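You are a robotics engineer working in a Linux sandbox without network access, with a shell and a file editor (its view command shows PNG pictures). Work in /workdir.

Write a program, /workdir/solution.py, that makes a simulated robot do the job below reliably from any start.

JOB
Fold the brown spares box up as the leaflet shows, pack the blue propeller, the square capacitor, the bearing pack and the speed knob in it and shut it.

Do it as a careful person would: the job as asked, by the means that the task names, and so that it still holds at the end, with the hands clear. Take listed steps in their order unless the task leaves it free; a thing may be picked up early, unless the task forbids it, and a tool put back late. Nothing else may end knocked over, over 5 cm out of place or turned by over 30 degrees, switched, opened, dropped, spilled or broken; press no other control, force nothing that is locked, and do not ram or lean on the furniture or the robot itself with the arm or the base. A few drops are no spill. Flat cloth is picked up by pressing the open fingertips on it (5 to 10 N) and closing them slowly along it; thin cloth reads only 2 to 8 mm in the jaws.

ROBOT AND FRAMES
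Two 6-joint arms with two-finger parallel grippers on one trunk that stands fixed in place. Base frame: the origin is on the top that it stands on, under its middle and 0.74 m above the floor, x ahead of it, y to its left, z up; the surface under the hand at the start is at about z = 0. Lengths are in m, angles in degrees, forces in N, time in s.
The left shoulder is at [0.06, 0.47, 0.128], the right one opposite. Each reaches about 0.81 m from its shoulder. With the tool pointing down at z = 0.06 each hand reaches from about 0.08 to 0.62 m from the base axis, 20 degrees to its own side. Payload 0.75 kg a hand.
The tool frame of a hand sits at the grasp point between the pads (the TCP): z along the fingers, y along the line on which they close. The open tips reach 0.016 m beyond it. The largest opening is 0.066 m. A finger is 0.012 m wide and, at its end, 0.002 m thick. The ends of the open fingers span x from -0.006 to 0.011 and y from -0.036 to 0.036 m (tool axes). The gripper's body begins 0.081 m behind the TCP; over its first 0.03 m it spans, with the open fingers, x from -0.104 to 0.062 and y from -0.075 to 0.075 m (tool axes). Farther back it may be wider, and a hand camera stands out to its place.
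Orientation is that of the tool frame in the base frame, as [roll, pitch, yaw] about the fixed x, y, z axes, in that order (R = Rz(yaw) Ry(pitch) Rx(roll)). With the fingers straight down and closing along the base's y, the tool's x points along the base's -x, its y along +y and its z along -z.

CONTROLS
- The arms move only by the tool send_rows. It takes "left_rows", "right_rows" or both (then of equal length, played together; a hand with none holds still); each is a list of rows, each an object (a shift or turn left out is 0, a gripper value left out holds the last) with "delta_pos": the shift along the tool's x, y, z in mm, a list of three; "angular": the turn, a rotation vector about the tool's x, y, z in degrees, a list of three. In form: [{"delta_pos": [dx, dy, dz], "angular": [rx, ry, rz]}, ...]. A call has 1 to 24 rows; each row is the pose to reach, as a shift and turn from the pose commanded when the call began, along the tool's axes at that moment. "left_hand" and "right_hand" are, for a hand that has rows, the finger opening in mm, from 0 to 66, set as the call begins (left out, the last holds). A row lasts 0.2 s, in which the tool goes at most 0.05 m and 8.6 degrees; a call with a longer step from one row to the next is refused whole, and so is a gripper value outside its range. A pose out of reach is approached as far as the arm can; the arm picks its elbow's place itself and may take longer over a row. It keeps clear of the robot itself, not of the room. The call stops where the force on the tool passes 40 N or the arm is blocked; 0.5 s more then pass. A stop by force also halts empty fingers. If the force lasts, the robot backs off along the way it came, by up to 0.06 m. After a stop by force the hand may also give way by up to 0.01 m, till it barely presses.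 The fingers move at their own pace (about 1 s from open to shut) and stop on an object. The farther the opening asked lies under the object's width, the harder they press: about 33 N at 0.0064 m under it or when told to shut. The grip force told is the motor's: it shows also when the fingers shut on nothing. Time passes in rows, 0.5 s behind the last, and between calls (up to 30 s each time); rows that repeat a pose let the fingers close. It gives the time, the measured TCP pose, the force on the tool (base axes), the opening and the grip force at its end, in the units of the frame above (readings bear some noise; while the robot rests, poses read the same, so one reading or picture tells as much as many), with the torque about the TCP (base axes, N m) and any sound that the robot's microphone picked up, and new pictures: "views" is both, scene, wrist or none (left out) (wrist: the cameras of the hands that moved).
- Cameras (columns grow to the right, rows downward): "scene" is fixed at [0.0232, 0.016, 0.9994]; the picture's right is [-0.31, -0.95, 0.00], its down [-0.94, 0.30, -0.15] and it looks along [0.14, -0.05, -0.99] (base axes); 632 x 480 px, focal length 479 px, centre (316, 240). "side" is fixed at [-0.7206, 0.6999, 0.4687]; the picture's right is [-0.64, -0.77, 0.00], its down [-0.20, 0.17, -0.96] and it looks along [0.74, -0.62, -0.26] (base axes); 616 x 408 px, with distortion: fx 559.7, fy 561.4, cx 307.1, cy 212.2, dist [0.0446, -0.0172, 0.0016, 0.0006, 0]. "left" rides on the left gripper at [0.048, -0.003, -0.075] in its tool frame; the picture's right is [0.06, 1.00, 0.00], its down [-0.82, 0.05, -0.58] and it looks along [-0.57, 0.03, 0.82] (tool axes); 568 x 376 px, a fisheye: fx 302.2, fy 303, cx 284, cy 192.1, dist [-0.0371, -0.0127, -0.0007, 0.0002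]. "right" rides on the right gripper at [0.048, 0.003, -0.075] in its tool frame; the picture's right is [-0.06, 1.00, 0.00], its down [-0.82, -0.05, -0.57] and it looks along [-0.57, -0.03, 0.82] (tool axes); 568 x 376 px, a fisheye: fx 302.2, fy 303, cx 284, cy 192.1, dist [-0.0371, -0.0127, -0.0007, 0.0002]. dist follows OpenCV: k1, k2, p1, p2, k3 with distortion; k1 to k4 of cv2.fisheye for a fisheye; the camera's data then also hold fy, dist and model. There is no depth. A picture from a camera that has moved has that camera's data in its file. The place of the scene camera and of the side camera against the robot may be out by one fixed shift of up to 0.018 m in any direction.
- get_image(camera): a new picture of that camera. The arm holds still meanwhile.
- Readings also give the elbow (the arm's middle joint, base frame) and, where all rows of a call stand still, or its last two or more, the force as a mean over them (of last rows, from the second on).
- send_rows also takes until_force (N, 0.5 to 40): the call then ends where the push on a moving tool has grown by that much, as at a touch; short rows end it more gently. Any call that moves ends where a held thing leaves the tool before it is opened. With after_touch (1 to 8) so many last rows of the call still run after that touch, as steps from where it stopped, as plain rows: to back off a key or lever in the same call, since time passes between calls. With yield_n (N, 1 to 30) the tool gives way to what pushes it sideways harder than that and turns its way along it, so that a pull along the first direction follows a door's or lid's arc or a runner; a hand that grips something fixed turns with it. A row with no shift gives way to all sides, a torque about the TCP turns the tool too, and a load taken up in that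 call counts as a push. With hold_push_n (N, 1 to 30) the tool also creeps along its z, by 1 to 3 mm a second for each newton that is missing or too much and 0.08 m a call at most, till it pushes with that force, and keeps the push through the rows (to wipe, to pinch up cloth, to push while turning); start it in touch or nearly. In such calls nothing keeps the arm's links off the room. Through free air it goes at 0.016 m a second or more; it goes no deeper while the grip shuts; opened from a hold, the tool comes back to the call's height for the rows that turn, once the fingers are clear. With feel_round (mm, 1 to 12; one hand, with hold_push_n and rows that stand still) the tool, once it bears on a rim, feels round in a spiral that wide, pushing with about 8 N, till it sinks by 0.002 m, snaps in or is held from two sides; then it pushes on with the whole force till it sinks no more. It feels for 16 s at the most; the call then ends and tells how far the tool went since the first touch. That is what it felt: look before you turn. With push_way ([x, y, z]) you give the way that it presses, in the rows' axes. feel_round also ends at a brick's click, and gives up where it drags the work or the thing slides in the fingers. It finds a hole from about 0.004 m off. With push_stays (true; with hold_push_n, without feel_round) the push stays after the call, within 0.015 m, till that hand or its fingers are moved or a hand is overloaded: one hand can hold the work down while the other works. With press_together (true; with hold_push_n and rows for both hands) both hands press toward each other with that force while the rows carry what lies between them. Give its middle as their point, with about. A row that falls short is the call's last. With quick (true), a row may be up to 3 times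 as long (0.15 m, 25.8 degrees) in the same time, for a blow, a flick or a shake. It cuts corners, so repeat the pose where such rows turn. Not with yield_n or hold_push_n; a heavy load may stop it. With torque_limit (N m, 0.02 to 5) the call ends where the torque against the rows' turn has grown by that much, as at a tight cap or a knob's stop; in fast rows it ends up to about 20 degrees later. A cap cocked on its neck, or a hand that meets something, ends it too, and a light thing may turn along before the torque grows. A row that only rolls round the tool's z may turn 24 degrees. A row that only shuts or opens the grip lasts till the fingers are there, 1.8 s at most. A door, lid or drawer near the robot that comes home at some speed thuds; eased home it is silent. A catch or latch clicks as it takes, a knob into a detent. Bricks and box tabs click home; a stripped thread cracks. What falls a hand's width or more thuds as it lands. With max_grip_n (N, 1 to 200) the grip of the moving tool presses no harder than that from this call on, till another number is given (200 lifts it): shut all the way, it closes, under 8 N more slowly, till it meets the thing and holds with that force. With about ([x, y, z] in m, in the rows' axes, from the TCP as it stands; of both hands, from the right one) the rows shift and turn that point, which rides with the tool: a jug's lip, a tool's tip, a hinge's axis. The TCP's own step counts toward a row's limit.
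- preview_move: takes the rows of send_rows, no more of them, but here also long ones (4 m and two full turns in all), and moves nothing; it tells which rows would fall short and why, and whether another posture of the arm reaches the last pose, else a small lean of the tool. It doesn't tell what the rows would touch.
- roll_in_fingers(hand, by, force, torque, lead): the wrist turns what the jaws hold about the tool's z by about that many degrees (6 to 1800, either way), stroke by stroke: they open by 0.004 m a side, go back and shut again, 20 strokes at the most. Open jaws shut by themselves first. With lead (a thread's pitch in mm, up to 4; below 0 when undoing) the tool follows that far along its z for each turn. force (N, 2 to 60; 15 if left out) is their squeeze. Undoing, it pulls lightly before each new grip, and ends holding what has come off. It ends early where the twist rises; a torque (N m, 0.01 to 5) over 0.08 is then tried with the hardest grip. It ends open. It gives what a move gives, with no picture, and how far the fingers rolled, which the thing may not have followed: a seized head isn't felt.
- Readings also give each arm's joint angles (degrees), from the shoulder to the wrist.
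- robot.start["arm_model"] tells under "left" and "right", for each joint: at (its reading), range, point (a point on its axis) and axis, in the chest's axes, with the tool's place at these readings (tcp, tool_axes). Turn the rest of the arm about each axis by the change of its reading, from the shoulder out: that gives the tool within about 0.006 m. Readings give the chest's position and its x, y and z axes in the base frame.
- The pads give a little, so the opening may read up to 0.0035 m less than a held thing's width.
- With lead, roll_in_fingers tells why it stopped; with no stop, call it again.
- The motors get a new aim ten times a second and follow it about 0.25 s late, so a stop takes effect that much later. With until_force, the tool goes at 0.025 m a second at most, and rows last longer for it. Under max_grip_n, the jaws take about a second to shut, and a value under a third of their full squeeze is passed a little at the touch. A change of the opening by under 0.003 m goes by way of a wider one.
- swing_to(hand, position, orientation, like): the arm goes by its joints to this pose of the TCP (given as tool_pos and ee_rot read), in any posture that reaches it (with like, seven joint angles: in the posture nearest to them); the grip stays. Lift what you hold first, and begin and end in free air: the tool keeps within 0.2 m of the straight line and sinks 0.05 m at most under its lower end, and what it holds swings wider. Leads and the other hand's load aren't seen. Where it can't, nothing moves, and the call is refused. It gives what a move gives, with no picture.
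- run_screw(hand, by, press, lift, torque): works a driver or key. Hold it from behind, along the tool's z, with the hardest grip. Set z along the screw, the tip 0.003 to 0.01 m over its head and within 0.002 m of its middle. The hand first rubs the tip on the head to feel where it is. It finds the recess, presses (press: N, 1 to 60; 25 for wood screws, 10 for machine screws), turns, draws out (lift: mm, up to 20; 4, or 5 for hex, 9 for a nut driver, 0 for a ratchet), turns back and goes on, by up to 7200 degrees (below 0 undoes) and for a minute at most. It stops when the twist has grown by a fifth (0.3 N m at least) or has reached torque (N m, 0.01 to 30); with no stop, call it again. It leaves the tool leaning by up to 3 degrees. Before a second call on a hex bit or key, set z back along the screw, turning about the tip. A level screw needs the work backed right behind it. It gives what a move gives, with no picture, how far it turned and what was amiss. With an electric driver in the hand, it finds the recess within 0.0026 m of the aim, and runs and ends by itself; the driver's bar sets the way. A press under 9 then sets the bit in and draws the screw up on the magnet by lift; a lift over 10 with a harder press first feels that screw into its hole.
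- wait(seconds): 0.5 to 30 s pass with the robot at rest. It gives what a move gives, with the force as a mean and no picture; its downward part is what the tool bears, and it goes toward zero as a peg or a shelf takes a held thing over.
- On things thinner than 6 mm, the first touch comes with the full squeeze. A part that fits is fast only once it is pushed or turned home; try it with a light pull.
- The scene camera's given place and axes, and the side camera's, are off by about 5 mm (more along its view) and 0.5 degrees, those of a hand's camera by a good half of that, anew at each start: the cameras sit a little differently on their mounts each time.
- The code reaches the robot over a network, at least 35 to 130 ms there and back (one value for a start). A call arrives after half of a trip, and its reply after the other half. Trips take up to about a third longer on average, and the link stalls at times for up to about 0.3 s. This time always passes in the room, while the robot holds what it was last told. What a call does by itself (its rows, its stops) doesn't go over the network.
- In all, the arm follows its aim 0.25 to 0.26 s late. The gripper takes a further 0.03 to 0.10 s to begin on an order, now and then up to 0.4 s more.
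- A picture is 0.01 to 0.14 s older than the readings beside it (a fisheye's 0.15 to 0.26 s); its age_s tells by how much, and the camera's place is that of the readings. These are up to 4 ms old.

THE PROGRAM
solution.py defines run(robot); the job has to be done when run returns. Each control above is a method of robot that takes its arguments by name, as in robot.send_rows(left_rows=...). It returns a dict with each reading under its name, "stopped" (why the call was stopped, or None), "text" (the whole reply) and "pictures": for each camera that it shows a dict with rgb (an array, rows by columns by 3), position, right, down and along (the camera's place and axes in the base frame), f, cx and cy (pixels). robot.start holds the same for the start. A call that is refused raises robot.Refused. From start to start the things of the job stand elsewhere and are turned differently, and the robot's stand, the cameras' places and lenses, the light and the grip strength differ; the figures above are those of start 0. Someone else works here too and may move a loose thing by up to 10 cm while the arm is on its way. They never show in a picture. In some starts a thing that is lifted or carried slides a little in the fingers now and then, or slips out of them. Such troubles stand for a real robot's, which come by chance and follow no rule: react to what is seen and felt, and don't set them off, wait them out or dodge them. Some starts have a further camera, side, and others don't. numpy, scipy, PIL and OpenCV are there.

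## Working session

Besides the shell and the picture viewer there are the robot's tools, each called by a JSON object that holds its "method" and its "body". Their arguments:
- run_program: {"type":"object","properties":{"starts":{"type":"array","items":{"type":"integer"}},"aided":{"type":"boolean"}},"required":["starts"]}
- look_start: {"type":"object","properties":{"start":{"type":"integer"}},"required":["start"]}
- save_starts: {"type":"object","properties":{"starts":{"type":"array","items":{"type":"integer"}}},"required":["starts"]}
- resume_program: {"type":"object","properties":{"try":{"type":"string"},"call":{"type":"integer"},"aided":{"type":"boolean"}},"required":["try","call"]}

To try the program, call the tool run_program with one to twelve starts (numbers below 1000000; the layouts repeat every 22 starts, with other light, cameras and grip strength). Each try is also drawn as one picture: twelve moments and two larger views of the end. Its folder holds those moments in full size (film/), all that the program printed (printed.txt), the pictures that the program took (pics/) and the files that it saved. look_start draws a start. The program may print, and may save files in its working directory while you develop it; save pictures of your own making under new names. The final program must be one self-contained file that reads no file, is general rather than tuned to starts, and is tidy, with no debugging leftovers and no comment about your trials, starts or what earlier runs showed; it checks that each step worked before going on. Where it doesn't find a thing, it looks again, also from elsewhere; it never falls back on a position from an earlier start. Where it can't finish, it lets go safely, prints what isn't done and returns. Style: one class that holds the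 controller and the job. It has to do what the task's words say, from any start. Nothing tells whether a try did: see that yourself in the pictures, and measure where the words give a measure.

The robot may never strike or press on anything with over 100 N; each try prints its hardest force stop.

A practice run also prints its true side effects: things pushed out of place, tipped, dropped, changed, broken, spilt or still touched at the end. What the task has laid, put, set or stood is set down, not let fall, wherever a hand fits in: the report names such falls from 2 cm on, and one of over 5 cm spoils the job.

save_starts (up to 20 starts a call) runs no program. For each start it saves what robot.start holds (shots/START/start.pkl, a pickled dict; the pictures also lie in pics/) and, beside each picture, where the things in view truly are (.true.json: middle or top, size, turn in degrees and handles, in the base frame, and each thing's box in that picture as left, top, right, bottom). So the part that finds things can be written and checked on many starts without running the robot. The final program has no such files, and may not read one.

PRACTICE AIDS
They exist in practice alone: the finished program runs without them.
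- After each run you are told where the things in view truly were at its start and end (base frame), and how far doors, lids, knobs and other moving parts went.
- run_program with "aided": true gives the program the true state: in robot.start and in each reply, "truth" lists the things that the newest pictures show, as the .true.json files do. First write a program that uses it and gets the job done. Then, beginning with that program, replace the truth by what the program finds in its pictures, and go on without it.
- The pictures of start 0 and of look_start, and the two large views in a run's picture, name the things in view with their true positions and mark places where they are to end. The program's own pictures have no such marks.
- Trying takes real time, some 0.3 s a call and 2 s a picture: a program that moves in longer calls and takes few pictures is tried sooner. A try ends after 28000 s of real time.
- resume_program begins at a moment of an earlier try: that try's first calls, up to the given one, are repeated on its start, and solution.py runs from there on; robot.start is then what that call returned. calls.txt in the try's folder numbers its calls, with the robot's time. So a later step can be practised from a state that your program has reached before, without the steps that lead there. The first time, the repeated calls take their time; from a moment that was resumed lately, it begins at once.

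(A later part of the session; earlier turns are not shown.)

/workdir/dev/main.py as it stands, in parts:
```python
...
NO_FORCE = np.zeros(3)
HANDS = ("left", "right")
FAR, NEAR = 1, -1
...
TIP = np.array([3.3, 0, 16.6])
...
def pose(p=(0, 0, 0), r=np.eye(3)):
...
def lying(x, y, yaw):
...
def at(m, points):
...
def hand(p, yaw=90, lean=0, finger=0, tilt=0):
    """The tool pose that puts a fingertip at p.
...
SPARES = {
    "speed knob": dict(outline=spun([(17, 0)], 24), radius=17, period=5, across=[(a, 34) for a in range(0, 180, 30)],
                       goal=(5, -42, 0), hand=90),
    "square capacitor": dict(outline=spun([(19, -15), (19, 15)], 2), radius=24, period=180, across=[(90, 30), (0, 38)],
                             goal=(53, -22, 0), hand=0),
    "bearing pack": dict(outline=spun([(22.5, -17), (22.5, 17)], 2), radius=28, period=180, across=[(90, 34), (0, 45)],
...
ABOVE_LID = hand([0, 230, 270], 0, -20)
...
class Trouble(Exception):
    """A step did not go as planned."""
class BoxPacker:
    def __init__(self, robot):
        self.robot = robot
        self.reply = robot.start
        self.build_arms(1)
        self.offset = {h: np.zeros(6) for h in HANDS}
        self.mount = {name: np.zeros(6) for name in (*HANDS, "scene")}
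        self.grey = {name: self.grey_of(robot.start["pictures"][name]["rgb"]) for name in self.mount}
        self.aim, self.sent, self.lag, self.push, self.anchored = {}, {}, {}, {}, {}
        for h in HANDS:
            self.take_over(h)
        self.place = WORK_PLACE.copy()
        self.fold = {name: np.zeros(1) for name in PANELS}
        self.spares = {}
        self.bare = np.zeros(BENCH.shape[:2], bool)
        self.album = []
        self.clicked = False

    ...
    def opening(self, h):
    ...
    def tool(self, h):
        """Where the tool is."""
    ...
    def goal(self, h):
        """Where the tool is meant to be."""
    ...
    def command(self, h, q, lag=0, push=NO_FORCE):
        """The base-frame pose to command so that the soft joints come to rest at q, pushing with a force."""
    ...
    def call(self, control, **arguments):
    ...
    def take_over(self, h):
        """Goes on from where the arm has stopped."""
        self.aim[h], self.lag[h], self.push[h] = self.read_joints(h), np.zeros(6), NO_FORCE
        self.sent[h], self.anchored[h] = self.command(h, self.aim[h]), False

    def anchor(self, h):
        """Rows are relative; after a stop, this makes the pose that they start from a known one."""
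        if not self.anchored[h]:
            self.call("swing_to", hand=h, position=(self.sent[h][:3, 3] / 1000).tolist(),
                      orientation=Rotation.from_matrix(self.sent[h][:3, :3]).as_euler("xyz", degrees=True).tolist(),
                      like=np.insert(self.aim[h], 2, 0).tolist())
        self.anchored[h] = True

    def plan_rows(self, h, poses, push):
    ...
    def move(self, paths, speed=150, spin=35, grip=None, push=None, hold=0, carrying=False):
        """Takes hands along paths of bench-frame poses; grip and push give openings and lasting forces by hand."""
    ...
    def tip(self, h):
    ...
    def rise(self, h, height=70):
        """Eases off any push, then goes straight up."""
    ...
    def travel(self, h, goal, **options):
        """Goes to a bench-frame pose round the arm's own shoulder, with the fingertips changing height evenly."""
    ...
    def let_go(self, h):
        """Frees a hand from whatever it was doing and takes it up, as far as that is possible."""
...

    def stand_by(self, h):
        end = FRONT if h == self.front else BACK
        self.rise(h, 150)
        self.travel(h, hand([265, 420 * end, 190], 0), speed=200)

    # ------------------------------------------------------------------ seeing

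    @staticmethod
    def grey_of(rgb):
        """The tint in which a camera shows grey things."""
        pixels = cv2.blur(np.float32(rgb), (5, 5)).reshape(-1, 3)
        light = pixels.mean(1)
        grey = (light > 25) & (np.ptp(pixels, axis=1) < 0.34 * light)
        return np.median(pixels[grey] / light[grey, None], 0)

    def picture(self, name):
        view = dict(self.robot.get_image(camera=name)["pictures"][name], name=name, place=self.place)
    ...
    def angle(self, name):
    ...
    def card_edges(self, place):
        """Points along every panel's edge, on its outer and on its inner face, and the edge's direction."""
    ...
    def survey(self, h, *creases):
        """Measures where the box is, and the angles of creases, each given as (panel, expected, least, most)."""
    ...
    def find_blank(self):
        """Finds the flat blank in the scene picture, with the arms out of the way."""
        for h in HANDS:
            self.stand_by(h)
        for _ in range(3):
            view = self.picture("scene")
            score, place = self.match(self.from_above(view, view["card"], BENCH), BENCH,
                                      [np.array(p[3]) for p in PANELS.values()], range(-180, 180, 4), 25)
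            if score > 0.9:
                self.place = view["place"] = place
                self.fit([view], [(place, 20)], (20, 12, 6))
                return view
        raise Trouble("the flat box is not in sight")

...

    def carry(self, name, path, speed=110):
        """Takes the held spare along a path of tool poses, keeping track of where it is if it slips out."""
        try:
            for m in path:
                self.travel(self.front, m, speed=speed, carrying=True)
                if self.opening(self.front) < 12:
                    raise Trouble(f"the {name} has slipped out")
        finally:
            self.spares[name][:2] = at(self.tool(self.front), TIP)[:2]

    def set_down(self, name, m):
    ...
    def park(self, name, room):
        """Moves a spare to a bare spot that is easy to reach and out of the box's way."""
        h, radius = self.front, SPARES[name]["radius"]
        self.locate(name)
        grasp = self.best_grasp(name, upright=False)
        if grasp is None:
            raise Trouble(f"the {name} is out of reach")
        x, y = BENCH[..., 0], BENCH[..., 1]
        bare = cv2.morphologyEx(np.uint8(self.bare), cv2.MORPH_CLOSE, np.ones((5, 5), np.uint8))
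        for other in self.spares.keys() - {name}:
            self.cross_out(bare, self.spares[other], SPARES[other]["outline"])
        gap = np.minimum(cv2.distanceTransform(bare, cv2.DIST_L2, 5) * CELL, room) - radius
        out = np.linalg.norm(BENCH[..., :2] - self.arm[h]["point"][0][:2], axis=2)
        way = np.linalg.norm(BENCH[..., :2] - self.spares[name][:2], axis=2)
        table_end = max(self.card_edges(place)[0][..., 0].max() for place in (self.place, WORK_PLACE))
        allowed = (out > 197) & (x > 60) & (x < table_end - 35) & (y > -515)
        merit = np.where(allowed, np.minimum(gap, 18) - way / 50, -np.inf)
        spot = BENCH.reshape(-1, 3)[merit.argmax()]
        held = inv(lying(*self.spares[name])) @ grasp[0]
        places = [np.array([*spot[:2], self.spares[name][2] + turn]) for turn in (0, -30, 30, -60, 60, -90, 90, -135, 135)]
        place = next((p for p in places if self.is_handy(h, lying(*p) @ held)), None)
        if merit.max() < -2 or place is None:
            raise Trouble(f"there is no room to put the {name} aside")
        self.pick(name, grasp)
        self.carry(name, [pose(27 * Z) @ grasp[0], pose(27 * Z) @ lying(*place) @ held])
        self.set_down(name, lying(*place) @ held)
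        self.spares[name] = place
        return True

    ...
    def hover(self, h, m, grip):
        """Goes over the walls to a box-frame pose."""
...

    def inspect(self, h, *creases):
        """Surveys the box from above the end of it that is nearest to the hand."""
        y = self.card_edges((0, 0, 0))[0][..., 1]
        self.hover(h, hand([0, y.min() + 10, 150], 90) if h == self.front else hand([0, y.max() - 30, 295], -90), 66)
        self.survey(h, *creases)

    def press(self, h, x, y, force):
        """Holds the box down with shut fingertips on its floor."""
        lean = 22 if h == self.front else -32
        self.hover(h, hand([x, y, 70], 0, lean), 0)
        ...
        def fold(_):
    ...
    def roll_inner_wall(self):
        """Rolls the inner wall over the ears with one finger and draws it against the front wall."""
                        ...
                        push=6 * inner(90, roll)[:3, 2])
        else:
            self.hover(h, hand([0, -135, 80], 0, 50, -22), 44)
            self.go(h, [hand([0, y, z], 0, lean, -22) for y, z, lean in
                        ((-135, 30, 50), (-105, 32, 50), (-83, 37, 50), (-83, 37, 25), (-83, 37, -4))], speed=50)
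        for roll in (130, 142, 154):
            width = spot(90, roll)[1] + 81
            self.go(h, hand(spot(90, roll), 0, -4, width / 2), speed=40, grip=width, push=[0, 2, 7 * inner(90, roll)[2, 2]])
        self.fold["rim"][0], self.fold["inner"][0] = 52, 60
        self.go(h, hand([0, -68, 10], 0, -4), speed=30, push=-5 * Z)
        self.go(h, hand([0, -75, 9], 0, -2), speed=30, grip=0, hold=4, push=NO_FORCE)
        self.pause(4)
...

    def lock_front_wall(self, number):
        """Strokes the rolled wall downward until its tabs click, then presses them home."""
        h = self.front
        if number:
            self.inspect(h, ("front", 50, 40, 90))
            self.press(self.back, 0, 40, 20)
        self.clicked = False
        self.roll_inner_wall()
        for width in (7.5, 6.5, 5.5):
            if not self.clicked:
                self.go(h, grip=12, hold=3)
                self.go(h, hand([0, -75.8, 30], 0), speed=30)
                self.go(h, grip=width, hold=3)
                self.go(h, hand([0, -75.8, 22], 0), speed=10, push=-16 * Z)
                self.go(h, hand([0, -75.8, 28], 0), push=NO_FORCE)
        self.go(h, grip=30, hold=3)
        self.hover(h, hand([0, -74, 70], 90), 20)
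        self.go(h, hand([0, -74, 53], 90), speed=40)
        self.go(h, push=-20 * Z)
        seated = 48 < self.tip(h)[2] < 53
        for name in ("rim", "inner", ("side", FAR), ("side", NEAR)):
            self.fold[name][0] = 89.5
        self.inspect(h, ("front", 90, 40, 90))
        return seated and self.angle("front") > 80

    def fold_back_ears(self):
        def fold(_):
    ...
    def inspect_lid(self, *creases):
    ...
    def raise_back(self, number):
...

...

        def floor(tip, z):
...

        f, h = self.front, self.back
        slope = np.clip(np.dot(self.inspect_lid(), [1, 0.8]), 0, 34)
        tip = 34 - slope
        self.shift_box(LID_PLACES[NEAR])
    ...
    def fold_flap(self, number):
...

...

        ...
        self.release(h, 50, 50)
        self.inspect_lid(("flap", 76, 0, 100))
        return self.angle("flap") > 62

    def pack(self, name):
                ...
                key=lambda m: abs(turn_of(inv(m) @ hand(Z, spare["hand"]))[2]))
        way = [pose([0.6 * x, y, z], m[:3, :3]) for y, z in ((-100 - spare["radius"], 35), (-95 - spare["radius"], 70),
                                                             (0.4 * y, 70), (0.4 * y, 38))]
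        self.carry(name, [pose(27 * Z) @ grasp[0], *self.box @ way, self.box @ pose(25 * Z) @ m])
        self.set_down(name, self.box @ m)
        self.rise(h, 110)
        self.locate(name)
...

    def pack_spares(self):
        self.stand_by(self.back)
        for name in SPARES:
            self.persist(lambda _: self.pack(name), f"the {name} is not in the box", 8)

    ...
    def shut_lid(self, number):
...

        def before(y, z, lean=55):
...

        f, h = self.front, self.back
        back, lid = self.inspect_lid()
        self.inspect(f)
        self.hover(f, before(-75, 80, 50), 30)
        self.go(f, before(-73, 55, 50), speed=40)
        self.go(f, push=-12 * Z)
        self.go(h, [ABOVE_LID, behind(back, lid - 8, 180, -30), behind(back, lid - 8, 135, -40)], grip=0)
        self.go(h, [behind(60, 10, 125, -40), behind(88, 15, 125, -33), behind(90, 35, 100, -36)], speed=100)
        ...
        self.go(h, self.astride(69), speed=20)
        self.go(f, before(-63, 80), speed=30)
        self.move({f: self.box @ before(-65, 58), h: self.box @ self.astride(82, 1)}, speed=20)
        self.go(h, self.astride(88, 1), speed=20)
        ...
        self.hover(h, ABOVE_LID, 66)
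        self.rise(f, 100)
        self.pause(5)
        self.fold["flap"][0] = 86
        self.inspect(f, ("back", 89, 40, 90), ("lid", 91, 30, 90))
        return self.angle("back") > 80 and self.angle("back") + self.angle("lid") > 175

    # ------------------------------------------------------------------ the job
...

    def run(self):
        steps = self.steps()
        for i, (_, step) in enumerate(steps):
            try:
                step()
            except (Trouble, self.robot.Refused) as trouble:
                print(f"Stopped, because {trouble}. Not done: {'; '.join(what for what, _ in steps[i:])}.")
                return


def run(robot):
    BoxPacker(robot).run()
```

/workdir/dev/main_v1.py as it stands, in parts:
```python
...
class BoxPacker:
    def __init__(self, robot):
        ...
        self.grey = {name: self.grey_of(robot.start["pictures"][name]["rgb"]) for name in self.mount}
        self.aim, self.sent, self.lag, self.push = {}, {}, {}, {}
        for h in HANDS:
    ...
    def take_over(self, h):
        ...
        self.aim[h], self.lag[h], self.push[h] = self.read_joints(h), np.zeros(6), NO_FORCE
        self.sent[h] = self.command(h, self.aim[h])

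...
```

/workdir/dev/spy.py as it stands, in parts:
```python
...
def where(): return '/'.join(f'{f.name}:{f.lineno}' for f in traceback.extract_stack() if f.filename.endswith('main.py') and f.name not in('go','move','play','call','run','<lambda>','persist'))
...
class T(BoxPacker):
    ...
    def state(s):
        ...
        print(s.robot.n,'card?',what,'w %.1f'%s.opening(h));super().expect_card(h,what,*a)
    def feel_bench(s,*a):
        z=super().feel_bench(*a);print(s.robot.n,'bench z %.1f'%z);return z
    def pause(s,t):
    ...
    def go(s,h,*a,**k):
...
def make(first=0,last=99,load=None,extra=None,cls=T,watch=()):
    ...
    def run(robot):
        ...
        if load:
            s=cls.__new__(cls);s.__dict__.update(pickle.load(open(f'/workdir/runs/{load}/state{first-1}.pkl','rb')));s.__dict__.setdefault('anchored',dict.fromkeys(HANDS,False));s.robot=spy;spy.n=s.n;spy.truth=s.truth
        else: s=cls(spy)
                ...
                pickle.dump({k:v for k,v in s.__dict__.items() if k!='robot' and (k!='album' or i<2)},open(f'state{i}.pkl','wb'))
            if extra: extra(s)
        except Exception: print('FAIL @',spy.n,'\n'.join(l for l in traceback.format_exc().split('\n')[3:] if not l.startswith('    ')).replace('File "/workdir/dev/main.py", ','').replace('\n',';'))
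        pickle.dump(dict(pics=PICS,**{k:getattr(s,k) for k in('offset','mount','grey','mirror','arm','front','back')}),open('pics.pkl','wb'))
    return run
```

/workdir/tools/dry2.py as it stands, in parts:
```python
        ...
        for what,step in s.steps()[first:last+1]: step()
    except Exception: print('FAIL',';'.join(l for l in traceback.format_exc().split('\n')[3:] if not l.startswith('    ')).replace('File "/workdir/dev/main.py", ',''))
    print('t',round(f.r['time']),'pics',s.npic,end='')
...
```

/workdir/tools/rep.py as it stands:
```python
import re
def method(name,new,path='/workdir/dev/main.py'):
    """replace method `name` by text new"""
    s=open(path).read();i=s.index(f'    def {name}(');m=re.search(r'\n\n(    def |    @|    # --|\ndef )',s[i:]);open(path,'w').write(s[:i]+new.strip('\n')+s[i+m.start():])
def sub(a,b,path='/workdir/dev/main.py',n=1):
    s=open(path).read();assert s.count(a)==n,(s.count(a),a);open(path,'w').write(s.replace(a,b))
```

```bash
cd /workdir && tools/o
```

```text
== 062_start7
606 survey [97 98] back~45 lid~-6 flap~-1 err [-0.6 -0.   0.3] 
609 fold_flap:1168 tip [  0.1 296.  179.5] d [0.1 1.  0.2] w 59.9 F3 err [-0.7  0.1  0.3] 
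612 fold_flap:1169 tip [  0.6 247.4 142.1] d [ 0.6 -0.1 -0.6] w 59.9 F3 err [-0.6  0.   0.2] 
615 fold_flap:1170 tip [  0.7 247.3 140.5] d [ 0.7 -0.1 -2.2] w 1.9 F6 err [-0.6  0.1  0.2] FL=-2
615 card? the flap w 1.9
618 fold_flap:1172 tip [  0.6 260.6  84.4] d [0.6 1.  0. ] w 1.9 F4 err [-0.5  0.   0.2] LID=0 BW=18 FL=85
621 fold_flap:1173 tip [  0.4 248.9  92.3] d [0.4 3.9 1.5] w 14.4 F4 err [-0.5 -0.   0.1] BW=21
624 fold_flap:1174 tip [  0.6 219.2 104.5] d [0.6 2.9 1.1] w 51.1 F4 err [-0.6  0.1  0.1] fW=90 BW=25 FL=100
627 fold_flap:1175 tip [  0.9 210.6  95.6] d [ 0.9  5.3 -2.7] w 51.1 F6 err [-0.6  0.1  0.1] FL=131
630 paused tip [ -0.  209.2  95.7] d [-0.   3.9 -2.6] w 51.1 F6 err [-0.5  0.2  0.1] nW=91
633 fold_flap:1177 tip [ -0.3 229.9 121.8] d [-0.3 -0.7  0.2] w 50.3 F5 err [-0.4  0.3  0.1] BW=28 FL=78
639 survey [97 98] back~29 lid~-0 flap~63 err [-0.7 -0.4  0.3] 
== 10 fold the flap in @639 t=968 real=50
645 survey [96 98] err [-0.6  0.2  0.1] 
647 locate speed knob [ 148.5 -294.     0. ] [165] err [-1.5  2.   2. ]
665 locate speed knob [192. -72.   0.] [164] err [-2.  0. -1.]
670 survey [87 86] err [  0.5 -32.6   1.7] 
672 locate square capacitor [  60. -267.  135.] [169] err [-1.  2.  1.]
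690 locate square capacitor [232.5   1.5   0. ] [122] err [ -1.5  -0.5 -13. ]
695 survey [86 92] err [-0.  -9.9  0.3] BW=32
697 locate bearing pack [ 183. -354.   25.] [167] err [-1.  1.  1.]
699 locate bearing pack [ 183. -354.   25.] [168] err [-1.  1.  1.]
715 survey [96 94] err [-0.2 -0.1 -0.2] 
717 locate bearing pack [ 160.5 -295.5   25. ] [167] err [-0.5  0.5  0. ]
Trying again, because the left hand cannot reach its pose [pack:1195/carry:758/travel:396].
735 survey [94 95] err [-0.1  0.1 -0.2] 
748 search pack 156/5 [ 1.   5.5 -7. ]
750 locate bearing pack [235.5 -36.    0. ] [46, 117, 156, 46, 46, 123] err [-0.5  4.   3. ]
Trying again, because the bearing pack has moved [pack_spares:1205/pack:1190/pick:746].
762 survey [94 95] err [-0.2  0.1 -0.2] 
764 locate bearing pack [235.5 -36.    0. ] [125] err [-0.5  4.   3. ]
Trying again, because the left hand cannot reach its pose [pack:1195/carry:758/travel:396].
782 survey [94 95] err [-0.1  0.2 -0.2] 
784 locate bearing pack [234. -12.  10.] [140] err [-1.  4.  8.]
Trying again, because the left hand cannot reach its pose [pack:1195/carry:758/travel:396].
802 survey [96 95] err [-0.2  0.6 -0.2] WT=84
804 locate bearing pack [237.  -6.  10.] [142] err [-1.  4. -1.]
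Trying again, because the left hand cannot reach its pose [pack:1195/carry:758/travel:396].
821 survey [96 95] err [-0.2  0.3 -0.3] 
823 locate bearing pack [240.  -25.5   5. ] [166] err [0.  0.5 4. ]
Trying again, because the left hand cannot reach its pose [pack:1195/carry:758/travel:396].
840 survey [95 95] err [ 0.   0.4 -0.2] 
842 locate bearing pack [243.  -9. 170.] [145] err [-1.  2. -7.]
Trying again, because the bearing pack is not between the fingers [pack_spares:1205/pack:1190/pick:751].
FAIL @ 851   line 1205, in pack_spares;  line 422, in persist;main.Trouble: the bearing pack is not in the box [pack_spares:1205];
05:45:54
```

```bash
cd /workdir && tools/py <<'E'
from rep import *
s=open('/workdir/dev/main.py').read()
i=s.index('    def carry(');j=s.index('    @staticmethod\n    def cross_out')
s=s[:i]+'''    def carry(self, name, path):
        """Takes the held spare along tool poses and sets it down at the last, or else back where it was."""
        h, behind = self.front, [self.goal(self.front)]
        try:
            for m in [pose(27 * Z) @ behind[0], *path[:-1], pose(22 * Z) @ path[-1], pose(8 * Z) @ path[-1]]:
                self.travel(h, m, speed=110, carrying=True)
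                behind.insert(0, m)
                if self.opening(h) < 12:
                    raise Trouble(f"the {name} has slipped out")
            behind = path[-1:]
        finally:
            if self.opening(h) > 12:
                self.move({h: behind}, speed=30, hold=2)
                self.move({}, grip={h: self.opening(h) + 8}, hold=3)
            self.spares[name][:2] = at(self.tool(h), TIP)[:2]
        self.move({h: pose(60 * Z) @ path[-1]}, speed=80)

'''+s[j:]
open('/workdir/dev/main.py','w').write(s)
sub('''        self.carry(name, [pose(27 * Z) @ grasp[0], pose(27 * Z) @ lying(*place) @ held])
        self.set_down(name, lying(*place) @ held)
''','''        self.carry(name, [lying(*place) @ held])
''')
sub('''        way = [pose([0.6 * x, y, z], m[:3, :3]) for y, z in ((-100 - spare["radius"], 35), (-95 - spare["radius"], 70),
                                                             (0.4 * y, 70), (0.4 * y, 38))]
        self.carry(name, [pose(27 * Z) @ grasp[0], *self.box @ way, self.box @ pose(25 * Z) @ m])
        self.set_down(name, self.box @ m)
''','''        outside = -97 - spare["radius"] - y
        way = [pose([-0.3 * x, back, up]) @ m for back, up in ((outside, 24), (outside, 59), (-0.3 * y, 59))]
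        self.carry(name, self.box @ [*way, m])
''')
method('inspect','''
    def inspect(self, h, *creases):
        """Surveys the box from above the end of it that is nearest to the hand."""
        _, y, z = self.card_edges((0, 0, 0))[0].T
        more = max(0, z.max() - 55)
        self.hover(h, hand([0, y.min() + 10 + 0.8 * more, 150 + more], 90, more / 8) if h == self.front
                   else hand([0, y.max() - 30, 295], -90), 66)
        self.survey(h, *creases)
''')
sub('''        self.inspect_lid(("flap", 76, 0, 100))
        return self.angle("flap") > 62
''','''        self.stand_by(h)
        self.inspect(self.front, ("back", 30, 0, 70), ("flap", 76, 0, 100))
        return self.angle("flap") > 62
''')
sub('''        self.stand_by(self.back)
        for name in SPARES:''','''        for name in SPARES:''')
E
python3 tools/dry2.py 8 12 7 4; tools/m "10,11,load='061_start7'"
```

```text
# 7 t 609 pics 33
# 4 t 611 pics 33
```

{"method": "resume_program", "body": {"try": "061_start7", "call": 602, "aided": true}}

```text
start 7: the program ran to its end; ended at 1133 s after 140 calls; force stops 0; side effects: none; picture: runs/063_start7/film.png
truly, at the start (base frame, m): brown spares box middle [0.056, -0.184, 0.002], turned -174.0 degrees; blue propeller middle [0.238, 0.221, 0.01], turned -103.0 degrees; brown spares box inside top [0.056, -0.185, 0.003], turned -174.0 degrees; square capacitor middle [0.035, 0.174, 0.009], turned -134.0 degrees; bearing pack middle [0.184, 0.355, 0.009], turned -24.0 degrees; speed knob middle [0.127, 0.255, 0.009], turned 18.0 degrees; brown spares box left lid wing middle [0.176, -0.377, 0.002], turned to 0.0 degrees (shut 90.0, open 0.0); marker pen middle [0.48, 0.35, 0.009], turned -78.0 degrees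; brown spares box left back ear middle [0.176, -0.275, 0.002], turned to 0.0 degrees (shut 90.0, open 0.0); leaflet middle [0.442, -0.115, 0.133], turned -97.0 degrees; brown spares box lid middle [0.076, -0.384, 0.002], turned to 0.0 degrees (shut 90.0, open 0.0); desk calendar middle [0.56, 0.21, 0.065], turned -98.0 degrees; brown spares box left side middle [0.166, -0.173, 0.002], turned to 0.0 degrees (shut 90.0, open 0.0); brown spares box back wall middle [0.066, -0.286, 0.002], turned to -0.0 degrees (shut 90.0, open 0.0)
truly, at the end (base frame, m): brown spares box middle [0.187, 0.03, 0.002], turned 179.0 degrees; blue propeller middle [0.159, 0.027, 0.013], turned -4.0 degrees; brown spares box inside top [0.187, 0.028, 0.003], turned 179.0 degrees; square capacitor middle [0.24, 0.053, 0.012], turned 0.0 degrees; bearing pack middle [0.235, 0.003, 0.012], turned -1.0 degrees; speed knob middle [0.193, 0.072, 0.012], turned 16.0 degrees; brown spares box wall top middle [0.189, 0.106, 0.05], turned to 84.7 degrees (shut 90.0, open 0.0); brown spares box right side middle [0.1, 0.032, 0.026], turned to 89.8 degrees (shut 90.0, open 0.0); brown spares box inner wall middle [0.189, 0.102, 0.027], turned to 94.4 degrees (shut 90.0, open 0.0); brown spares box front wall middle [0.189, 0.109, 0.026], turned to 89.4 degrees (shut 90.0, open 0.0); brown spares box right back ear middle [0.126, -0.042, 0.026], turned to 94.6 degrees (shut 90.0, open 0.0); brown spares box left side middle [0.274, 0.028, 0.026], turned to 88.9 degrees (shut 90.0, open 0.0); brown spares box left back ear middle [0.245, -0.046, 0.026], turned to 92.7 degrees (shut 90.0, open 0.0); brown spares box back wall middle [0.185, -0.07, 0.013], turned to 28.4 degrees (shut 90.0, open 0.0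); brown spares box right lid wing middle [0.101, -0.149, 0.077], turned to 91.0 degrees (shut 90.0, open 0.0); brown spares box lid middle [0.183, -0.157, 0.059], turned to -0.5 degrees (shut 90.0, open 0.0)
truly, parts that move: brown spares box left lid wing turns from 90 (shut) to 0 (open) degrees: 0 at the start, 0 to 90.5 on the way, 90.4 at the end; brown spares box left back ear turns from 90 (shut) to 0 (open) degrees: 0 at the start, 0 to 92.7 on the way, 92.7 at the end; brown spares box lid turns from 90 (shut) to 0 (open) degrees: 0 at the start, -2.4 to 0 on the way, -0.5 at the end; brown spares box left side turns from 90 (shut) to 0 (open) degrees: 0 at the start, 0 to 89 on the way, 88.9 at the end; brown spares box back wall turns from 90 (shut) to 0 (open) degrees: -0 at the start, -0 to 42.3 on the way, 28.4 at the end; brown spares box right back ear turns from 90 (shut) to 0 (open) degrees: 94.7 at the start, 94.6 to 94.7 on the way, 94.6 at the end; brown spares box right side turns from 90 (shut) to 0 (open) degrees: 89.9 at the start, 89.8 to 89.9 on the way, 89.8 at the end; brown spares box inner wall turns from 90 (shut) to 0 (open) degrees: 94.4 at the start, 94.4 to 94.4 on the way, 94.4 at the end
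```

```bash
cd /workdir && tools/o
```

```text
== 063_start7
606 survey [97 98] back~45 lid~-6 flap~-1 err [-0.8  0.1  0.3] 
609 card? the flap w 1.9
616 paused tip [  0.1 208.2  96.3] d [ 0.1  2.8 -1.7] w 51.1 F4 err [-0.7  0.4  0.2] fW=90 BW=25 nW=91 FL=133
625 survey [95 98] back~32 flap~79 err [-0.6 -1.   0. ] BW=28 FL=78
== 10 fold the flap in @625 t=971 real=33
629 survey [96 98] err [-0.7 -1.   0. ] 
631 locate speed knob [ 148.5 -294.     0. ] [164] err [-1.5  2.   2. ]
648 locate speed knob [192. -69.   0.] [165] err [-1.  3.  1.]
653 survey [96 98] err [-0.5 -0.9  0. ] 
655 locate square capacitor [  60. -267.  135.] [169] err [-1.  2.  1.]
672 locate square capacitor [240. -51.   0.] [167] err [0. 2. 0.]
677 survey [96 98] err [-0.5 -0.9  0. ] 
679 locate bearing pack [ 183. -354.   25.] [168] err [-1.  1.  1.]
681 locate bearing pack [ 183. -354.   25.] [168] err [-1.  1.  1.]
697 survey [96 98] err [-0.6 -0.9  0. ] 
699 locate bearing pack [ 160.5 -295.5   25. ] [167] err [-0.5  1.5  0. ]
716 locate bearing pack [235.5  -1.5   5. ] [164] err [0.5 1.5 4. ]
721 survey [96 98] err [-0.6 -0.9  0. ] 
725 locate blue propeller [ 277.5 -297.    95. ] [134, 141] err [ 1.5 -3.  -8. ]
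742 locate blue propeller [154.5 -28.5 115. ] [142] err [-4.5 -1.5 -9. ]
== 11 pack the spares @742 t=1133 real=139
05:49:36
```

```bash
cd /workdir && tools/v -l 2 left && tools/m "12,12,load='063_start7',watch=('shut_lid',)"
```

```text
/workdir/runs/063_start7 2 (376, 1136, 3)
```

View /workdir/view/a.png

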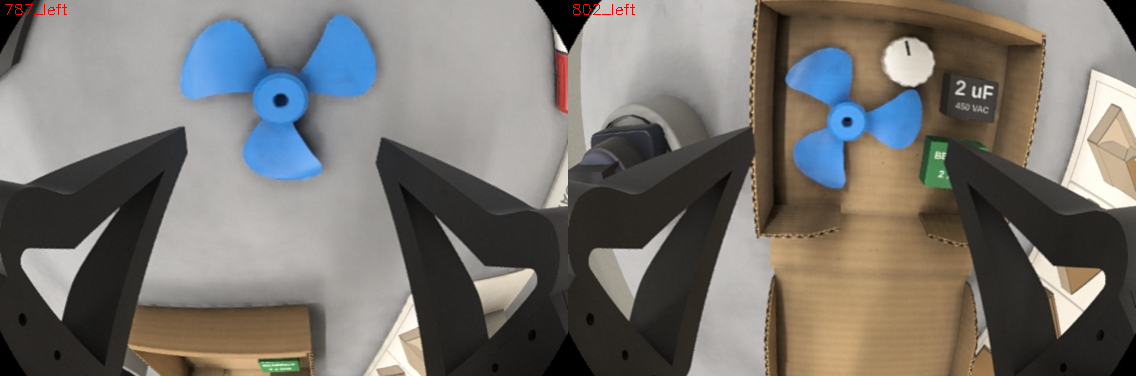

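{"method": "resume_program", "body": {"try": "063_start7", "call": 742, "aided": true}}

```text
start 7: the program ran to its end; ended at 1222 s after 79 calls; force stops 0; side effects: none; picture: runs/064_start7/film.png
truly, at the start (base frame, m): brown spares box middle [0.056, -0.184, 0.002], turned -174.0 degrees; blue propeller middle [0.238, 0.221, 0.01], turned -103.0 degrees; brown spares box inside top [0.056, -0.185, 0.003], turned -174.0 degrees; square capacitor middle [0.035, 0.174, 0.009], turned -134.0 degrees; bearing pack middle [0.184, 0.355, 0.009], turned -24.0 degrees; speed knob middle [0.127, 0.255, 0.009], turned 18.0 degrees; brown spares box left lid wing middle [0.176, -0.377, 0.002], turned to 0.0 degrees (shut 90.0, open 0.0); marker pen middle [0.48, 0.35, 0.009], turned -78.0 degrees; brown spares box left back ear middle [0.176, -0.275, 0.002], turned to 0.0 degrees (shut 90.0, open 0.0); leaflet middle [0.442, -0.115, 0.133], turned -97.0 degrees; brown spares box lid middle [0.076, -0.384, 0.002], turned to 0.0 degrees (shut 90.0, open 0.0); desk calendar middle [0.56, 0.21, 0.065], turned -98.0 degrees; brown spares box left side middle [0.166, -0.173, 0.002], turned to 0.0 degrees (shut 90.0, open 0.0); brown spares box back wall middle [0.066, -0.286, 0.002], turned to -0.0 degrees (shut 90.0, open 0.0)
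truly, at the end (base frame, m): brown spares box middle [0.187, 0.043, 0.002], turned 178.0 degrees; blue propeller middle [0.283, 0.293, 0.01], turned -104.0 degrees; brown spares box inside top [0.187, 0.042, 0.003], turned 178.0 degrees; square capacitor middle [0.07, 0.26, 0.009], turned -134.0 degrees; bearing pack middle [0.151, 0.278, 0.009], turned -24.0 degrees; speed knob middle [0.197, 0.086, 0.012], turned 14.0 degrees; brown spares box lid middle [0.187, 0.036, 0.051], turned to 91.6 degrees (shut 90.0, open 0.0); brown spares box wall top middle [0.189, 0.119, 0.05], turned to 84.3 degrees (shut 90.0, open 0.0); brown spares box lid flap middle [0.189, 0.111, 0.033], turned to 87.9 degrees (shut 90.0, open 0.0); brown spares box right lid wing middle [0.105, 0.042, 0.032], turned to 91.0 degrees (shut 90.0, open 0.0); brown spares box inner wall middle [0.189, 0.116, 0.027], turned to 94.9 degrees (shut 90.0, open 0.0); brown spares box left lid wing middle [0.269, 0.037, 0.032], turned to 90.4 degrees (shut 90.0, open 0.0); brown spares box front wall middle [0.189, 0.123, 0.026], turned to 89.4 degrees (shut 90.0, open 0.0); brown spares box right side middle [0.101, 0.046, 0.026], turned to 89.7 degrees (shut 90.0, open 0.0); brown spares box left side middle [0.274, 0.041, 0.026], turned to 89.1 degrees (shut 90.0, open 0.0); brown spares box back wall middle [0.185, -0.037, 0.026], turned to 87.4 degrees (shut 90.0, open 0.0)
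truly, parts that move: brown spares box left lid wing turns from 90 (shut) to 0 (open) degrees: 0 at the start, 0 to 90.5 on the way, 90.4 at the end; brown spares box left back ear turns from 90 (shut) to 0 (open) degrees: 0 at the start, 0 to 93.4 on the way, 90.8 at the end; brown spares box lid turns from 90 (shut) to 0 (open) degrees: 0 at the start, -2.4 to 91.6 on the way, 91.6 at the end; brown spares box left side turns from 90 (shut) to 0 (open) degrees: 0 at the start, 0 to 89.1 on the way, 89.1 at the end; brown spares box back wall turns from 90 (shut) to 0 (open) degrees: -0 at the start, -0 to 90.7 on the way, 87.4 at the end; brown spares box right back ear turns from 90 (shut) to 0 (open) degrees: 94.7 at the start, 90.7 to 94.7 on the way, 90.7 at the end; brown spares box right side turns from 90 (shut) to 0 (open) degrees: 89.9 at the start, 89.7 to 89.9 on the way, 89.7 at the end; brown spares box inner wall turns from 90 (shut) to 0 (open) degrees: 94.4 at the start, 94.4 to 94.9 on the way, 94.9 at the end
```

```bash
cd /workdir && tools/o
```

```text
== 064_start7
746 survey [98 98] back~29 lid~-0 err [-1.  -0.7  0.2] 
751 survey [93 98] err [-0.5 -0.   0.1] 
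755 shut_lid:1226 tip [ -3.1 -68.3  70. ] d [-3.1  4.7 15. ] w 30.0 F2 err [-0.5 -0.1  0.1] 
758 shut_lid:1227 tip [ -8.3 -75.1  55.3] d [-8.3 -2.1  0.3] w 30.0 F2 err [-0.5 -0.1  0.1] 
761 shut_lid:1228 tip [ -1.5 247.4  72.8] d [-1.5 -0.5  1.8] w 0.0 F2 err [-0.6  0.5  0.1] 
764 shut_lid:1229 tip [  1.   21.8 135.3] d [ 1.  -1.2  3.1] w 0.0 F3 err [-1.2  2.6  0.2] LID=33 BW=91
767 shut_lid:1230 tip [ 1.8 74.4 72.8] d [ 1.8 -2.9  8.2] w 65.9 F5 err [-0.9  2.6 -0.1] 
770 shut_lid:1231 tip [ 1.1 57.9 58.2] d [ 1.1 -0.5  1.8] w 65.1 F7 err [-0.7  2.8 -0.1] LID=55
773 shut_lid:1232 tip [ -7.7 -72.6  58.8] d [-7.7  0.4  3.8] w 30.0 F3 err [-0.7  4.9 -0.1] 
776 shut_lid:1233 tip [ -0.2 -88.5  99.6] d [-0.2  6.5 14.6] w 30.0 F5 err [-0.7  5.5 -0.2] 
779 shut_lid:1234 tip [ 0.9 52.8 57.6] d [ 0.9 -3.1  4.7] w 65.9 F6 err [-0.5  8.5 -0.3] LID=60
782 shut_lid:1235 tip [ -1.2 -60.8  90.8] d [-1.2  2.2 10.8] w 30.0 F6 err [-0.5  8.7 -0.2] FL=122
786 shut_lid:1237 tip [ 2.5 46.7 55.9] d [ 2.5 -3.2 11.8] w 64.8 F15 err [-2.5 13.5  0. ] LID=72 FL=145
789 shut_lid:1238 tip [ -2.9 -94.7  94.5] d [-2.9  5.3 14.5] w 30.0 F5 err [-2.4 14.4  0.1] LID=77 FL=97
792 shut_lid:1239 tip [ 1.9 48.  43.8] d [ 1.9 -1.6  0.8] w 65.9 F5 err [-1.7 13.3 -0.1] LID=91 BW=87 nBE=91 FL=89
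795 shut_lid:1240 tip [ -1.4 -49.1  65.1] d [-1.4  5.9 15.1] w 30.0 F2 err [-1.6 13.2 -0.1] 
798 paused tip [ -3.2 -50.7  62.5] d [-3.2  4.3 12.5] w 30.0 F2 err [-1.1 13.4 -0.1] 
804 paused tip [ -2.5 -50.4 114.1] d [-2.5  4.6 14.1] w 30.0 F2 err [-0.8 13.  -0.1] 
809 survey [95 97] back~88 lid~87 err [-0.5 -0.  -0.2] 
Trying again, because the right hand cannot reach its pose [inspect:864/hover:858/travel:396].
Trying again, because the right hand cannot reach its pose [inspect:864/hover:858/travel:396].
Trying again, because the right hand cannot reach its pose [inspect:864/hover:858/travel:396].
FAIL @ 821   line 1264, in <lambda>;  line 422, in persist;main.Trouble: the lid does not stay shut [];
05:53:20
```

```bash
cd /workdir && grep -B1 swing runs/063_start7/calls.txt | tail -6 | cut -c1-120; tools/py <<'E'
from rep import *
sub('self.aim, self.sent, self.lag, self.push, self.anchored = {}, {}, {}, {}, {}','self.aim, self.sent, self.lag, self.push = {}, {}, {}, {}')
sub('self.sent[h], self.anchored[h] = self.command(h, self.aim[h]), False','self.sent[h] = self.command(h, self.aim[h])')
method('anchor','''
    def anchor(self, h):
        """Rows are relative, and stops and grips shift the pose that they start from; this makes it a known one."""
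        with contextlib.suppress(self.robot.Refused):
            self.call("swing_to", hand=h, position=(self.sent[h][:3, 3] / 1000).tolist(),
                      orientation=Rotation.from_matrix(self.sent[h][:3, :3]).as_euler("xyz", degrees=True).tolist(),
                      like=np.insert(self.aim[h], 2, 0).tolist())
''')
sub('''        back, lid = self.inspect_lid()
        self.inspect(f)
''','''        self.inspect(f)
''')
sub('''        f, h = self.front, self.back
        self.inspect(f)
        self.hover(f, before''','''        f, h, back = self.front, self.back, min(self.angle("back"), 30)
        self.inspect(f)
        self.hover(h, ABOVE_LID, 0)
        self.hover(f, before''')
sub('[ABOVE_LID, behind(back, lid - 8, 180, -30), behind(back, lid - 8, 135, -40)], grip=0)','[behind(back, -10, 180, -30), behind(back, -10, 135, -40)])')
sub('self.go(f, push=-12 * Z)','self.go(f, push=-15 * Z)')
sub('''        self.rise(f, 100)
        self.pause(5)
        self.fold["flap"][0] = 86
        self.inspect(f, ("back", 89, 40, 90), ("lid", 91, 30, 90))
        return self.angle("back") > 80 and self.angle("back") + self.angle("lid") > 175
''','''        self.go(f, [before(-60, 75, 30), before(-130, 110, 30)], speed=60)
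        self.pause(8)
        return self.is_shut()

    def is_shut(self):
        """Looks at the lid from the front and then, more closely, along its top."""
        self.fold["flap"][0] = 86
        self.inspect(self.front, ("back", 88, 40, 90), ("lid", 92, 30, 90))
        if self.angle("back") + self.angle("lid") > 160:
            self.hover(self.back, hand([0, 140, 60], -90, -25), 66)
            self.survey(self.back, ("lid", 92, 70, 90))
        return self.angle("back") + self.angle("lid") > 177
''')
sub("s.__dict__.setdefault('anchored',dict.fromkeys(HANDS,False));","",'/workdir/dev/spy.py')
sub('''    def feel_bench(s''','''    def anchor(s,h):
        a=s.tool(h)[:3,3];t=s.reply['time'];super().anchor(h);d=s.tool(h)[:3,3]-a
        if np.linalg.norm(d)>3 or s.reply['time']-t>2.5 or s.reply['time']==t: print(s.robot.n,'anchor',h,d,'%.1fs'%(s.reply['time']-t),where()[-60:])
    def feel_bench(s''','/workdir/dev/spy.py')
E
python3 tools/dry2.py 8 12 7; tools/m "11,12,load='063_start7',watch=('shut_lid',)"
```

```text
2 1.7 s swing_to
--
390 601.6 s send_rows
391 602.4 s swing_to
392 603.2 s send_rows
393 603.9 s swing_to

# 7 t 613 pics 33
    table/shoulder=-1 shut_lid:1227
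```

{"method": "resume_program", "body": {"try": "063_start7", "call": 625, "aided": true}}

```text
start 7: the program ran to its end; ended at 1250 s after 241 calls; force stops 0; side effects: none; picture: runs/065_start7/film.png
truly, at the start (base frame, m): brown spares box middle [0.056, -0.184, 0.002], turned -174.0 degrees; blue propeller middle [0.238, 0.221, 0.01], turned -103.0 degrees; brown spares box inside top [0.056, -0.185, 0.003], turned -174.0 degrees; square capacitor middle [0.035, 0.174, 0.009], turned -134.0 degrees; bearing pack middle [0.184, 0.355, 0.009], turned -24.0 degrees; speed knob middle [0.127, 0.255, 0.009], turned 18.0 degrees; brown spares box left lid wing middle [0.176, -0.377, 0.002], turned to 0.0 degrees (shut 90.0, open 0.0); marker pen middle [0.48, 0.35, 0.009], turned -78.0 degrees; brown spares box left back ear middle [0.176, -0.275, 0.002], turned to 0.0 degrees (shut 90.0, open 0.0); leaflet middle [0.442, -0.115, 0.133], turned -97.0 degrees; brown spares box lid middle [0.076, -0.384, 0.002], turned to 0.0 degrees (shut 90.0, open 0.0); desk calendar middle [0.56, 0.21, 0.065], turned -98.0 degrees; brown spares box left side middle [0.166, -0.173, 0.002], turned to 0.0 degrees (shut 90.0, open 0.0); brown spares box back wall middle [0.066, -0.286, 0.002], turned to -0.0 degrees (shut 90.0, open 0.0)
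truly, at the end (base frame, m): brown spares box middle [0.188, 0.04, 0.002], turned 179.0 degrees; blue propeller middle [0.161, 0.036, 0.013], turned -5.0 degrees; brown spares box inside top [0.188, 0.038, 0.003], turned 179.0 degrees; square capacitor middle [0.241, 0.063, 0.012], turned 0.0 degrees; bearing pack middle [0.238, 0.012, 0.012], turned -2.0 degrees; speed knob middle [0.195, 0.084, 0.012], turned 15.0 degrees; brown spares box back wall middle [0.186, -0.04, 0.026], turned to 87.7 degrees (shut 90.0, open 0.0); brown spares box left back ear middle [0.246, -0.036, 0.026], turned to 91.6 degrees (shut 90.0, open 0.0); brown spares box right back ear middle [0.127, -0.033, 0.026], turned to 91.8 degrees (shut 90.0, open 0.0); brown spares box lid middle [0.188, 0.033, 0.049], turned to 93.1 degrees (shut 90.0, open 0.0); brown spares box left lid wing middle [0.27, 0.034, 0.03], turned to 90.4 degrees (shut 90.0, open 0.0); brown spares box right lid wing middle [0.107, 0.038, 0.03], turned to 91.0 degrees (shut 90.0, open 0.0); brown spares box left side middle [0.275, 0.038, 0.026], turned to 89.6 degrees (shut 90.0, open 0.0); brown spares box right side middle [0.102, 0.042, 0.026], turned to 89.7 degrees (shut 90.0, open 0.0); brown spares box wall top middle [0.19, 0.116, 0.05], turned to 84.5 degrees (shut 90.0, open 0.0); brown spares box lid flap middle [0.19, 0.108, 0.028], turned to 86.7 degrees (shut 90.0, open 0.0)
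truly, parts that move: brown spares box left lid wing turns from 90 (shut) to 0 (open) degrees: 0 at the start, 0 to 90.5 on the way, 90.4 at the end; brown spares box left back ear turns from 90 (shut) to 0 (open) degrees: 0 at the start, 0 to 93.5 on the way, 91.6 at the end; brown spares box lid turns from 90 (shut) to 0 (open) degrees: 0 at the start, -2.4 to 93.1 on the way, 93.1 at the end; brown spares box left side turns from 90 (shut) to 0 (open) degrees: 0 at the start, 0 to 89.6 on the way, 89.6 at the end; brown spares box back wall turns from 90 (shut) to 0 (open) degrees: -0 at the start, -0 to 90.7 on the way, 87.7 at the end; brown spares box right back ear turns from 90 (shut) to 0 (open) degrees: 94.7 at the start, 91.8 to 94.7 on the way, 91.8 at the end; brown spares box right side turns from 90 (shut) to 0 (open) degrees: 89.9 at the start, 89.7 to 89.9 on the way, 89.7 at the end; brown spares box inner wall turns from 90 (shut) to 0 (open) degrees: 94.4 at the start, 94.4 to 94.6 on the way, 94.6 at the end
```

```bash
cd /workdir && tools/o
```

```text
== 065_start7
630 survey [96 98] err [-0.7 -1.   0. ] 
633 locate speed knob [ 148.5 -294.     0. ] [163] err [-1.5  2.   2. ]
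658 locate speed knob [193.5 -70.5   0. ] [162] err [-0.5  3.5  1. ]
664 survey [96 98] err [-0.7 -1.   0. ] 
667 locate square capacitor [  60. -267.  135.] [169] err [-1.  2.  1.]
692 locate square capacitor [238.5 -51.    0. ] [167] err [-1.5  2.   0. ]
698 survey [96 98] err [-0.6 -1.   0. ] 
701 locate bearing pack [ 183. -354.   25.] [167] err [-1.  1.  1.]
704 locate bearing pack [ 183. -354.   25.] [168] err [-1.  1.  1.]
725 survey [96 98] err [-0.4 -1.   0. ] 
728 locate bearing pack [ 159. -297.   25.] [168] err [-1.  1.  0.]
753 locate bearing pack [237.   -1.5   5. ] [165] err [0.  1.5 4. ]
759 survey [96 98] err [-0.7 -0.9  0. ] 
765 locate blue propeller [ 277.5 -297.    95. ] [133, 141] err [ 1.5 -3.  -8. ]
790 locate blue propeller [156. -27.   0.] [142] err [-4. -1. -5.]
== 11 pack the spares @790 t=1170 real=151
796 survey [96 98] err [-0.6 -0.8 -0.1] 
798 anchor right [-1.  -3.1  0.3] 0.8s shut_lid:1223/hover:857/travel:401
803 shut_lid:1225 tip [ -0.7 -73.7  55. ] d [-0.7 -0.7 -0. ] w 30.0 F3 err [-0.6 -0.8 -0.1] 
806 shut_lid:1226 tip [ -3.2 -73.7  53.7] d [-3.2 -0.7 -1.3] w 30.0 F16 err [-0.6 -0.8 -0.1] 
809 shut_lid:1227 tip [ -1.2 248.4  70.5] d [-1.2  0.4  0.3] w 0.0 F3 err [-0.7 -0.8 -0. ] 
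812 shut_lid:1228 tip [ -0.1  24.4 132.4] d [-0.1  1.4  0.1] w 0.0 F3 err [-1.2  0.9  0.3] LID=33 BW=91
815 shut_lid:1229 tip [ 1.6 74.5 70.3] d [ 1.6 -2.8  5.7] w 65.9 F4 err [-1.2  0.9  0.3] LID=36
818 shut_lid:1230 tip [ 1.2 59.8 57.3] d [1.2 1.4 1. ] w 65.9 F7 err [-1.2  0.9  0.2] LID=56
821 shut_lid:1231 tip [ -3.3 -74.4  53.9] d [-3.3 -1.4 -1.1] w 30.0 F6 err [-1.2  0.9  0.2] 
824 shut_lid:1232 tip [  1.5 -91.8  86.2] d [1.5 3.2 1.2] w 30.0 F4 err [-1.1  2.   0.2] 
827 shut_lid:1233 tip [ 0.9 55.  56. ] d [ 0.9 -0.9  3.2] w 65.9 F5 err [-1.1  5.   0. ] LID=62
830 shut_lid:1234 tip [  0.  -64.7  77.3] d [ 0.  -1.7 -2.7] w 30.0 F6 err [-1.1  5.2 -0. ] FL=112
834 shut_lid:1236 tip [ 2.2 49.1 50.6] d [ 2.2 -0.8  6.6] w 65.5 F12 err [-2.6  9.3 -0.2] LID=78 FL=134
837 shut_lid:1237 tip [ -0.8 -98.2  79.7] d [-0.8  1.8 -0.3] w 30.0 F6 err [-2.6  9.2 -0.1] LID=81 FL=96
840 shut_lid:1238 tip [ 2.1 50.1 42.2] d [ 2.1  0.6 -0.8] w 65.9 F6 err [-2.6  9.3 -0.1] LID=91 FL=89
843 shut_lid:1239 tip [  1.  -54.2  51.4] d [1.  0.8 1.4] w 30.0 F3 err [-2.6  9.3 -0.1] 
846 paused tip [ -0.1 -54.9  49.3] d [-0.1  0.1 -0.7] w 30.0 F3 err [-1.8  9.2 -0.2] 
852 shut_lid:1242 tip [  -0.1 -129.4  110. ] d [-0.1  0.6  0. ] w 30.0 F4 err [-1.9  9.4 -0.1] BW=88
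855 paused tip [  -0.4 -130.6  109.6] d [-0.4 -0.6 -0.4] w 30.0 F2 err [-1.9  9.4 -0.1] 
861 survey [95 97] back~88 lid~91 err [-0.7  0.1 -0. ] 
866 survey [95 96] lid~92 err [-1.   1.7  0.8] nBE=92
== 12 shut the lid @866 t=1250 real=248
05:59:32
```

```bash
cd /workdir; tools/py <<'E'
from rep import *
sub('before(-63, 80)','before(-66, 80)');sub('before(-65, 58)','before(-69, 58)')
sub('behind(back, -10, 180, -30)','behind(back, -10, 175, -24)')
method('lock_front_wall','''
    def lock_front_wall(self, number):
        """Rolls the wall, strokes it downward until its tabs click, and presses them home."""
        h, self.clicked = self.front, False
        if number:
            self.inspect(h, ("front", 50, 30, 90), ("rim", 52, 0, 90), ("inner", 60, 0, 90))
            self.press(self.back, 0, 40, 20)
        if self.angle("front") < 80:
            self.roll_inner_wall()
            for width in itertools.takewhile(lambda _: not self.clicked, (7.5, 6.5, 5.5)):
                self.go(h, grip=12, hold=3)
                self.go(h, hand([0, -75.8, 30], 0), speed=30)
                self.go(h, grip=width, hold=3)
                self.go(h, hand([0, -75.8, 22], 0), speed=10, push=-16 * Z)
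                self.go(h, hand([0, -75.8, 28], 0), push=NO_FORCE)
            self.go(h, grip=30, hold=3)
        self.hover(h, hand([0, -74, 70], 90), 20)
        self.go(h, hand([0, -74, 53], 90), speed=40)
        self.go(h, push=-20 * Z)
        seated = 48 < self.tip(h)[2] < 54
        for name in ("rim", "inner", ("side", FAR), ("side", NEAR)):
            self.fold[name][0] = 89.5
        self.inspect(h, ("front", 90, 40, 90))
        return seated and self.angle("front") > 80
''')
sub('''        self.fold["rim"][0], self.fold["inner"][0] = 52, 60
''','')
method('run','''
    def run(self):
        steps = self.steps()
        for i, (_, step) in enumerate(steps):
            try:
                step()
            except (Trouble, self.robot.Refused) as trouble:
                print(f"Stopped, because {trouble}. Not done: {'; '.join(what for what, _ in steps[i:])}.")
                break
        for h in HANDS:
            self.let_go(h)
''')
sub("            if extra: extra(s)\n","            if extra: extra(s)\n            if last>=12: [s.let_go(h) for h in HANDS];s.picture('scene');s.shown={};print('== END',s.state())\n",'/workdir/dev/spy.py')
E
tail -22 dev/main.py
cat > tools/a <<'E'
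#!/bin/bash
n=${1:-$(basename $(ls -d /workdir/runs/* | tail -1) | cut -d_ -f1)}
for r in /workdir/runs/${n}_*; do echo "#### $(basename $r) $(grep '^== [0-9]' $r/out.txt | sed 's/== \([0-9]*\) .*@\([0-9]*\) .*/\1@\2/' | tr '\n' ' ') $(grep '^== [0-9]' $r/out.txt | tail -1 | sed 's/.* t=/t=/')"; grep -E 'Trying|TEXT|FAIL|END|anchor' $r/out.txt | grep -v "TEXT [0-9]* \['heard: click[a-z, ]*'\]" | cut -c1-${W:-230} | head -${H:-12}; done; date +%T
E
chmod +x tools/a; python3 tools/dry2.py 8 12 7; tools/m "0,12"
```

```text
                ("roll the inner wall in", lambda: self.persist(self.lock_front_wall, "the inner wall does not lock")),
                ("fold the back ears in", self.fold_back_ears),
                ("fold the back wall up", lambda: self.persist(self.raise_back, "the back wall does not come up")),
                ("fold the wings in", self.fold_wings),
                ("fold the flap in", lambda: self.persist(self.fold_flap, "the flap does not stay in")),
                ("pack the spares", self.pack_spares),
                ("shut the lid", lambda: self.persist(self.shut_lid, "the lid does not stay shut"))]

    def run(self):
        steps = self.steps()
        for i, (_, step) in enumerate(steps):
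            try:
                step()
            except (Trouble, self.robot.Refused) as trouble:
                print(f"Stopped, because {trouble}. Not done: {'; '.join(what for what, _ in steps[i:])}.")
                break
        for h in HANDS:
            self.let_go(h)


def run(robot):
    BoxPacker(robot).run()

# 7 t 613 pics 33
    table/shoulder=-1 shut_lid:1225
```

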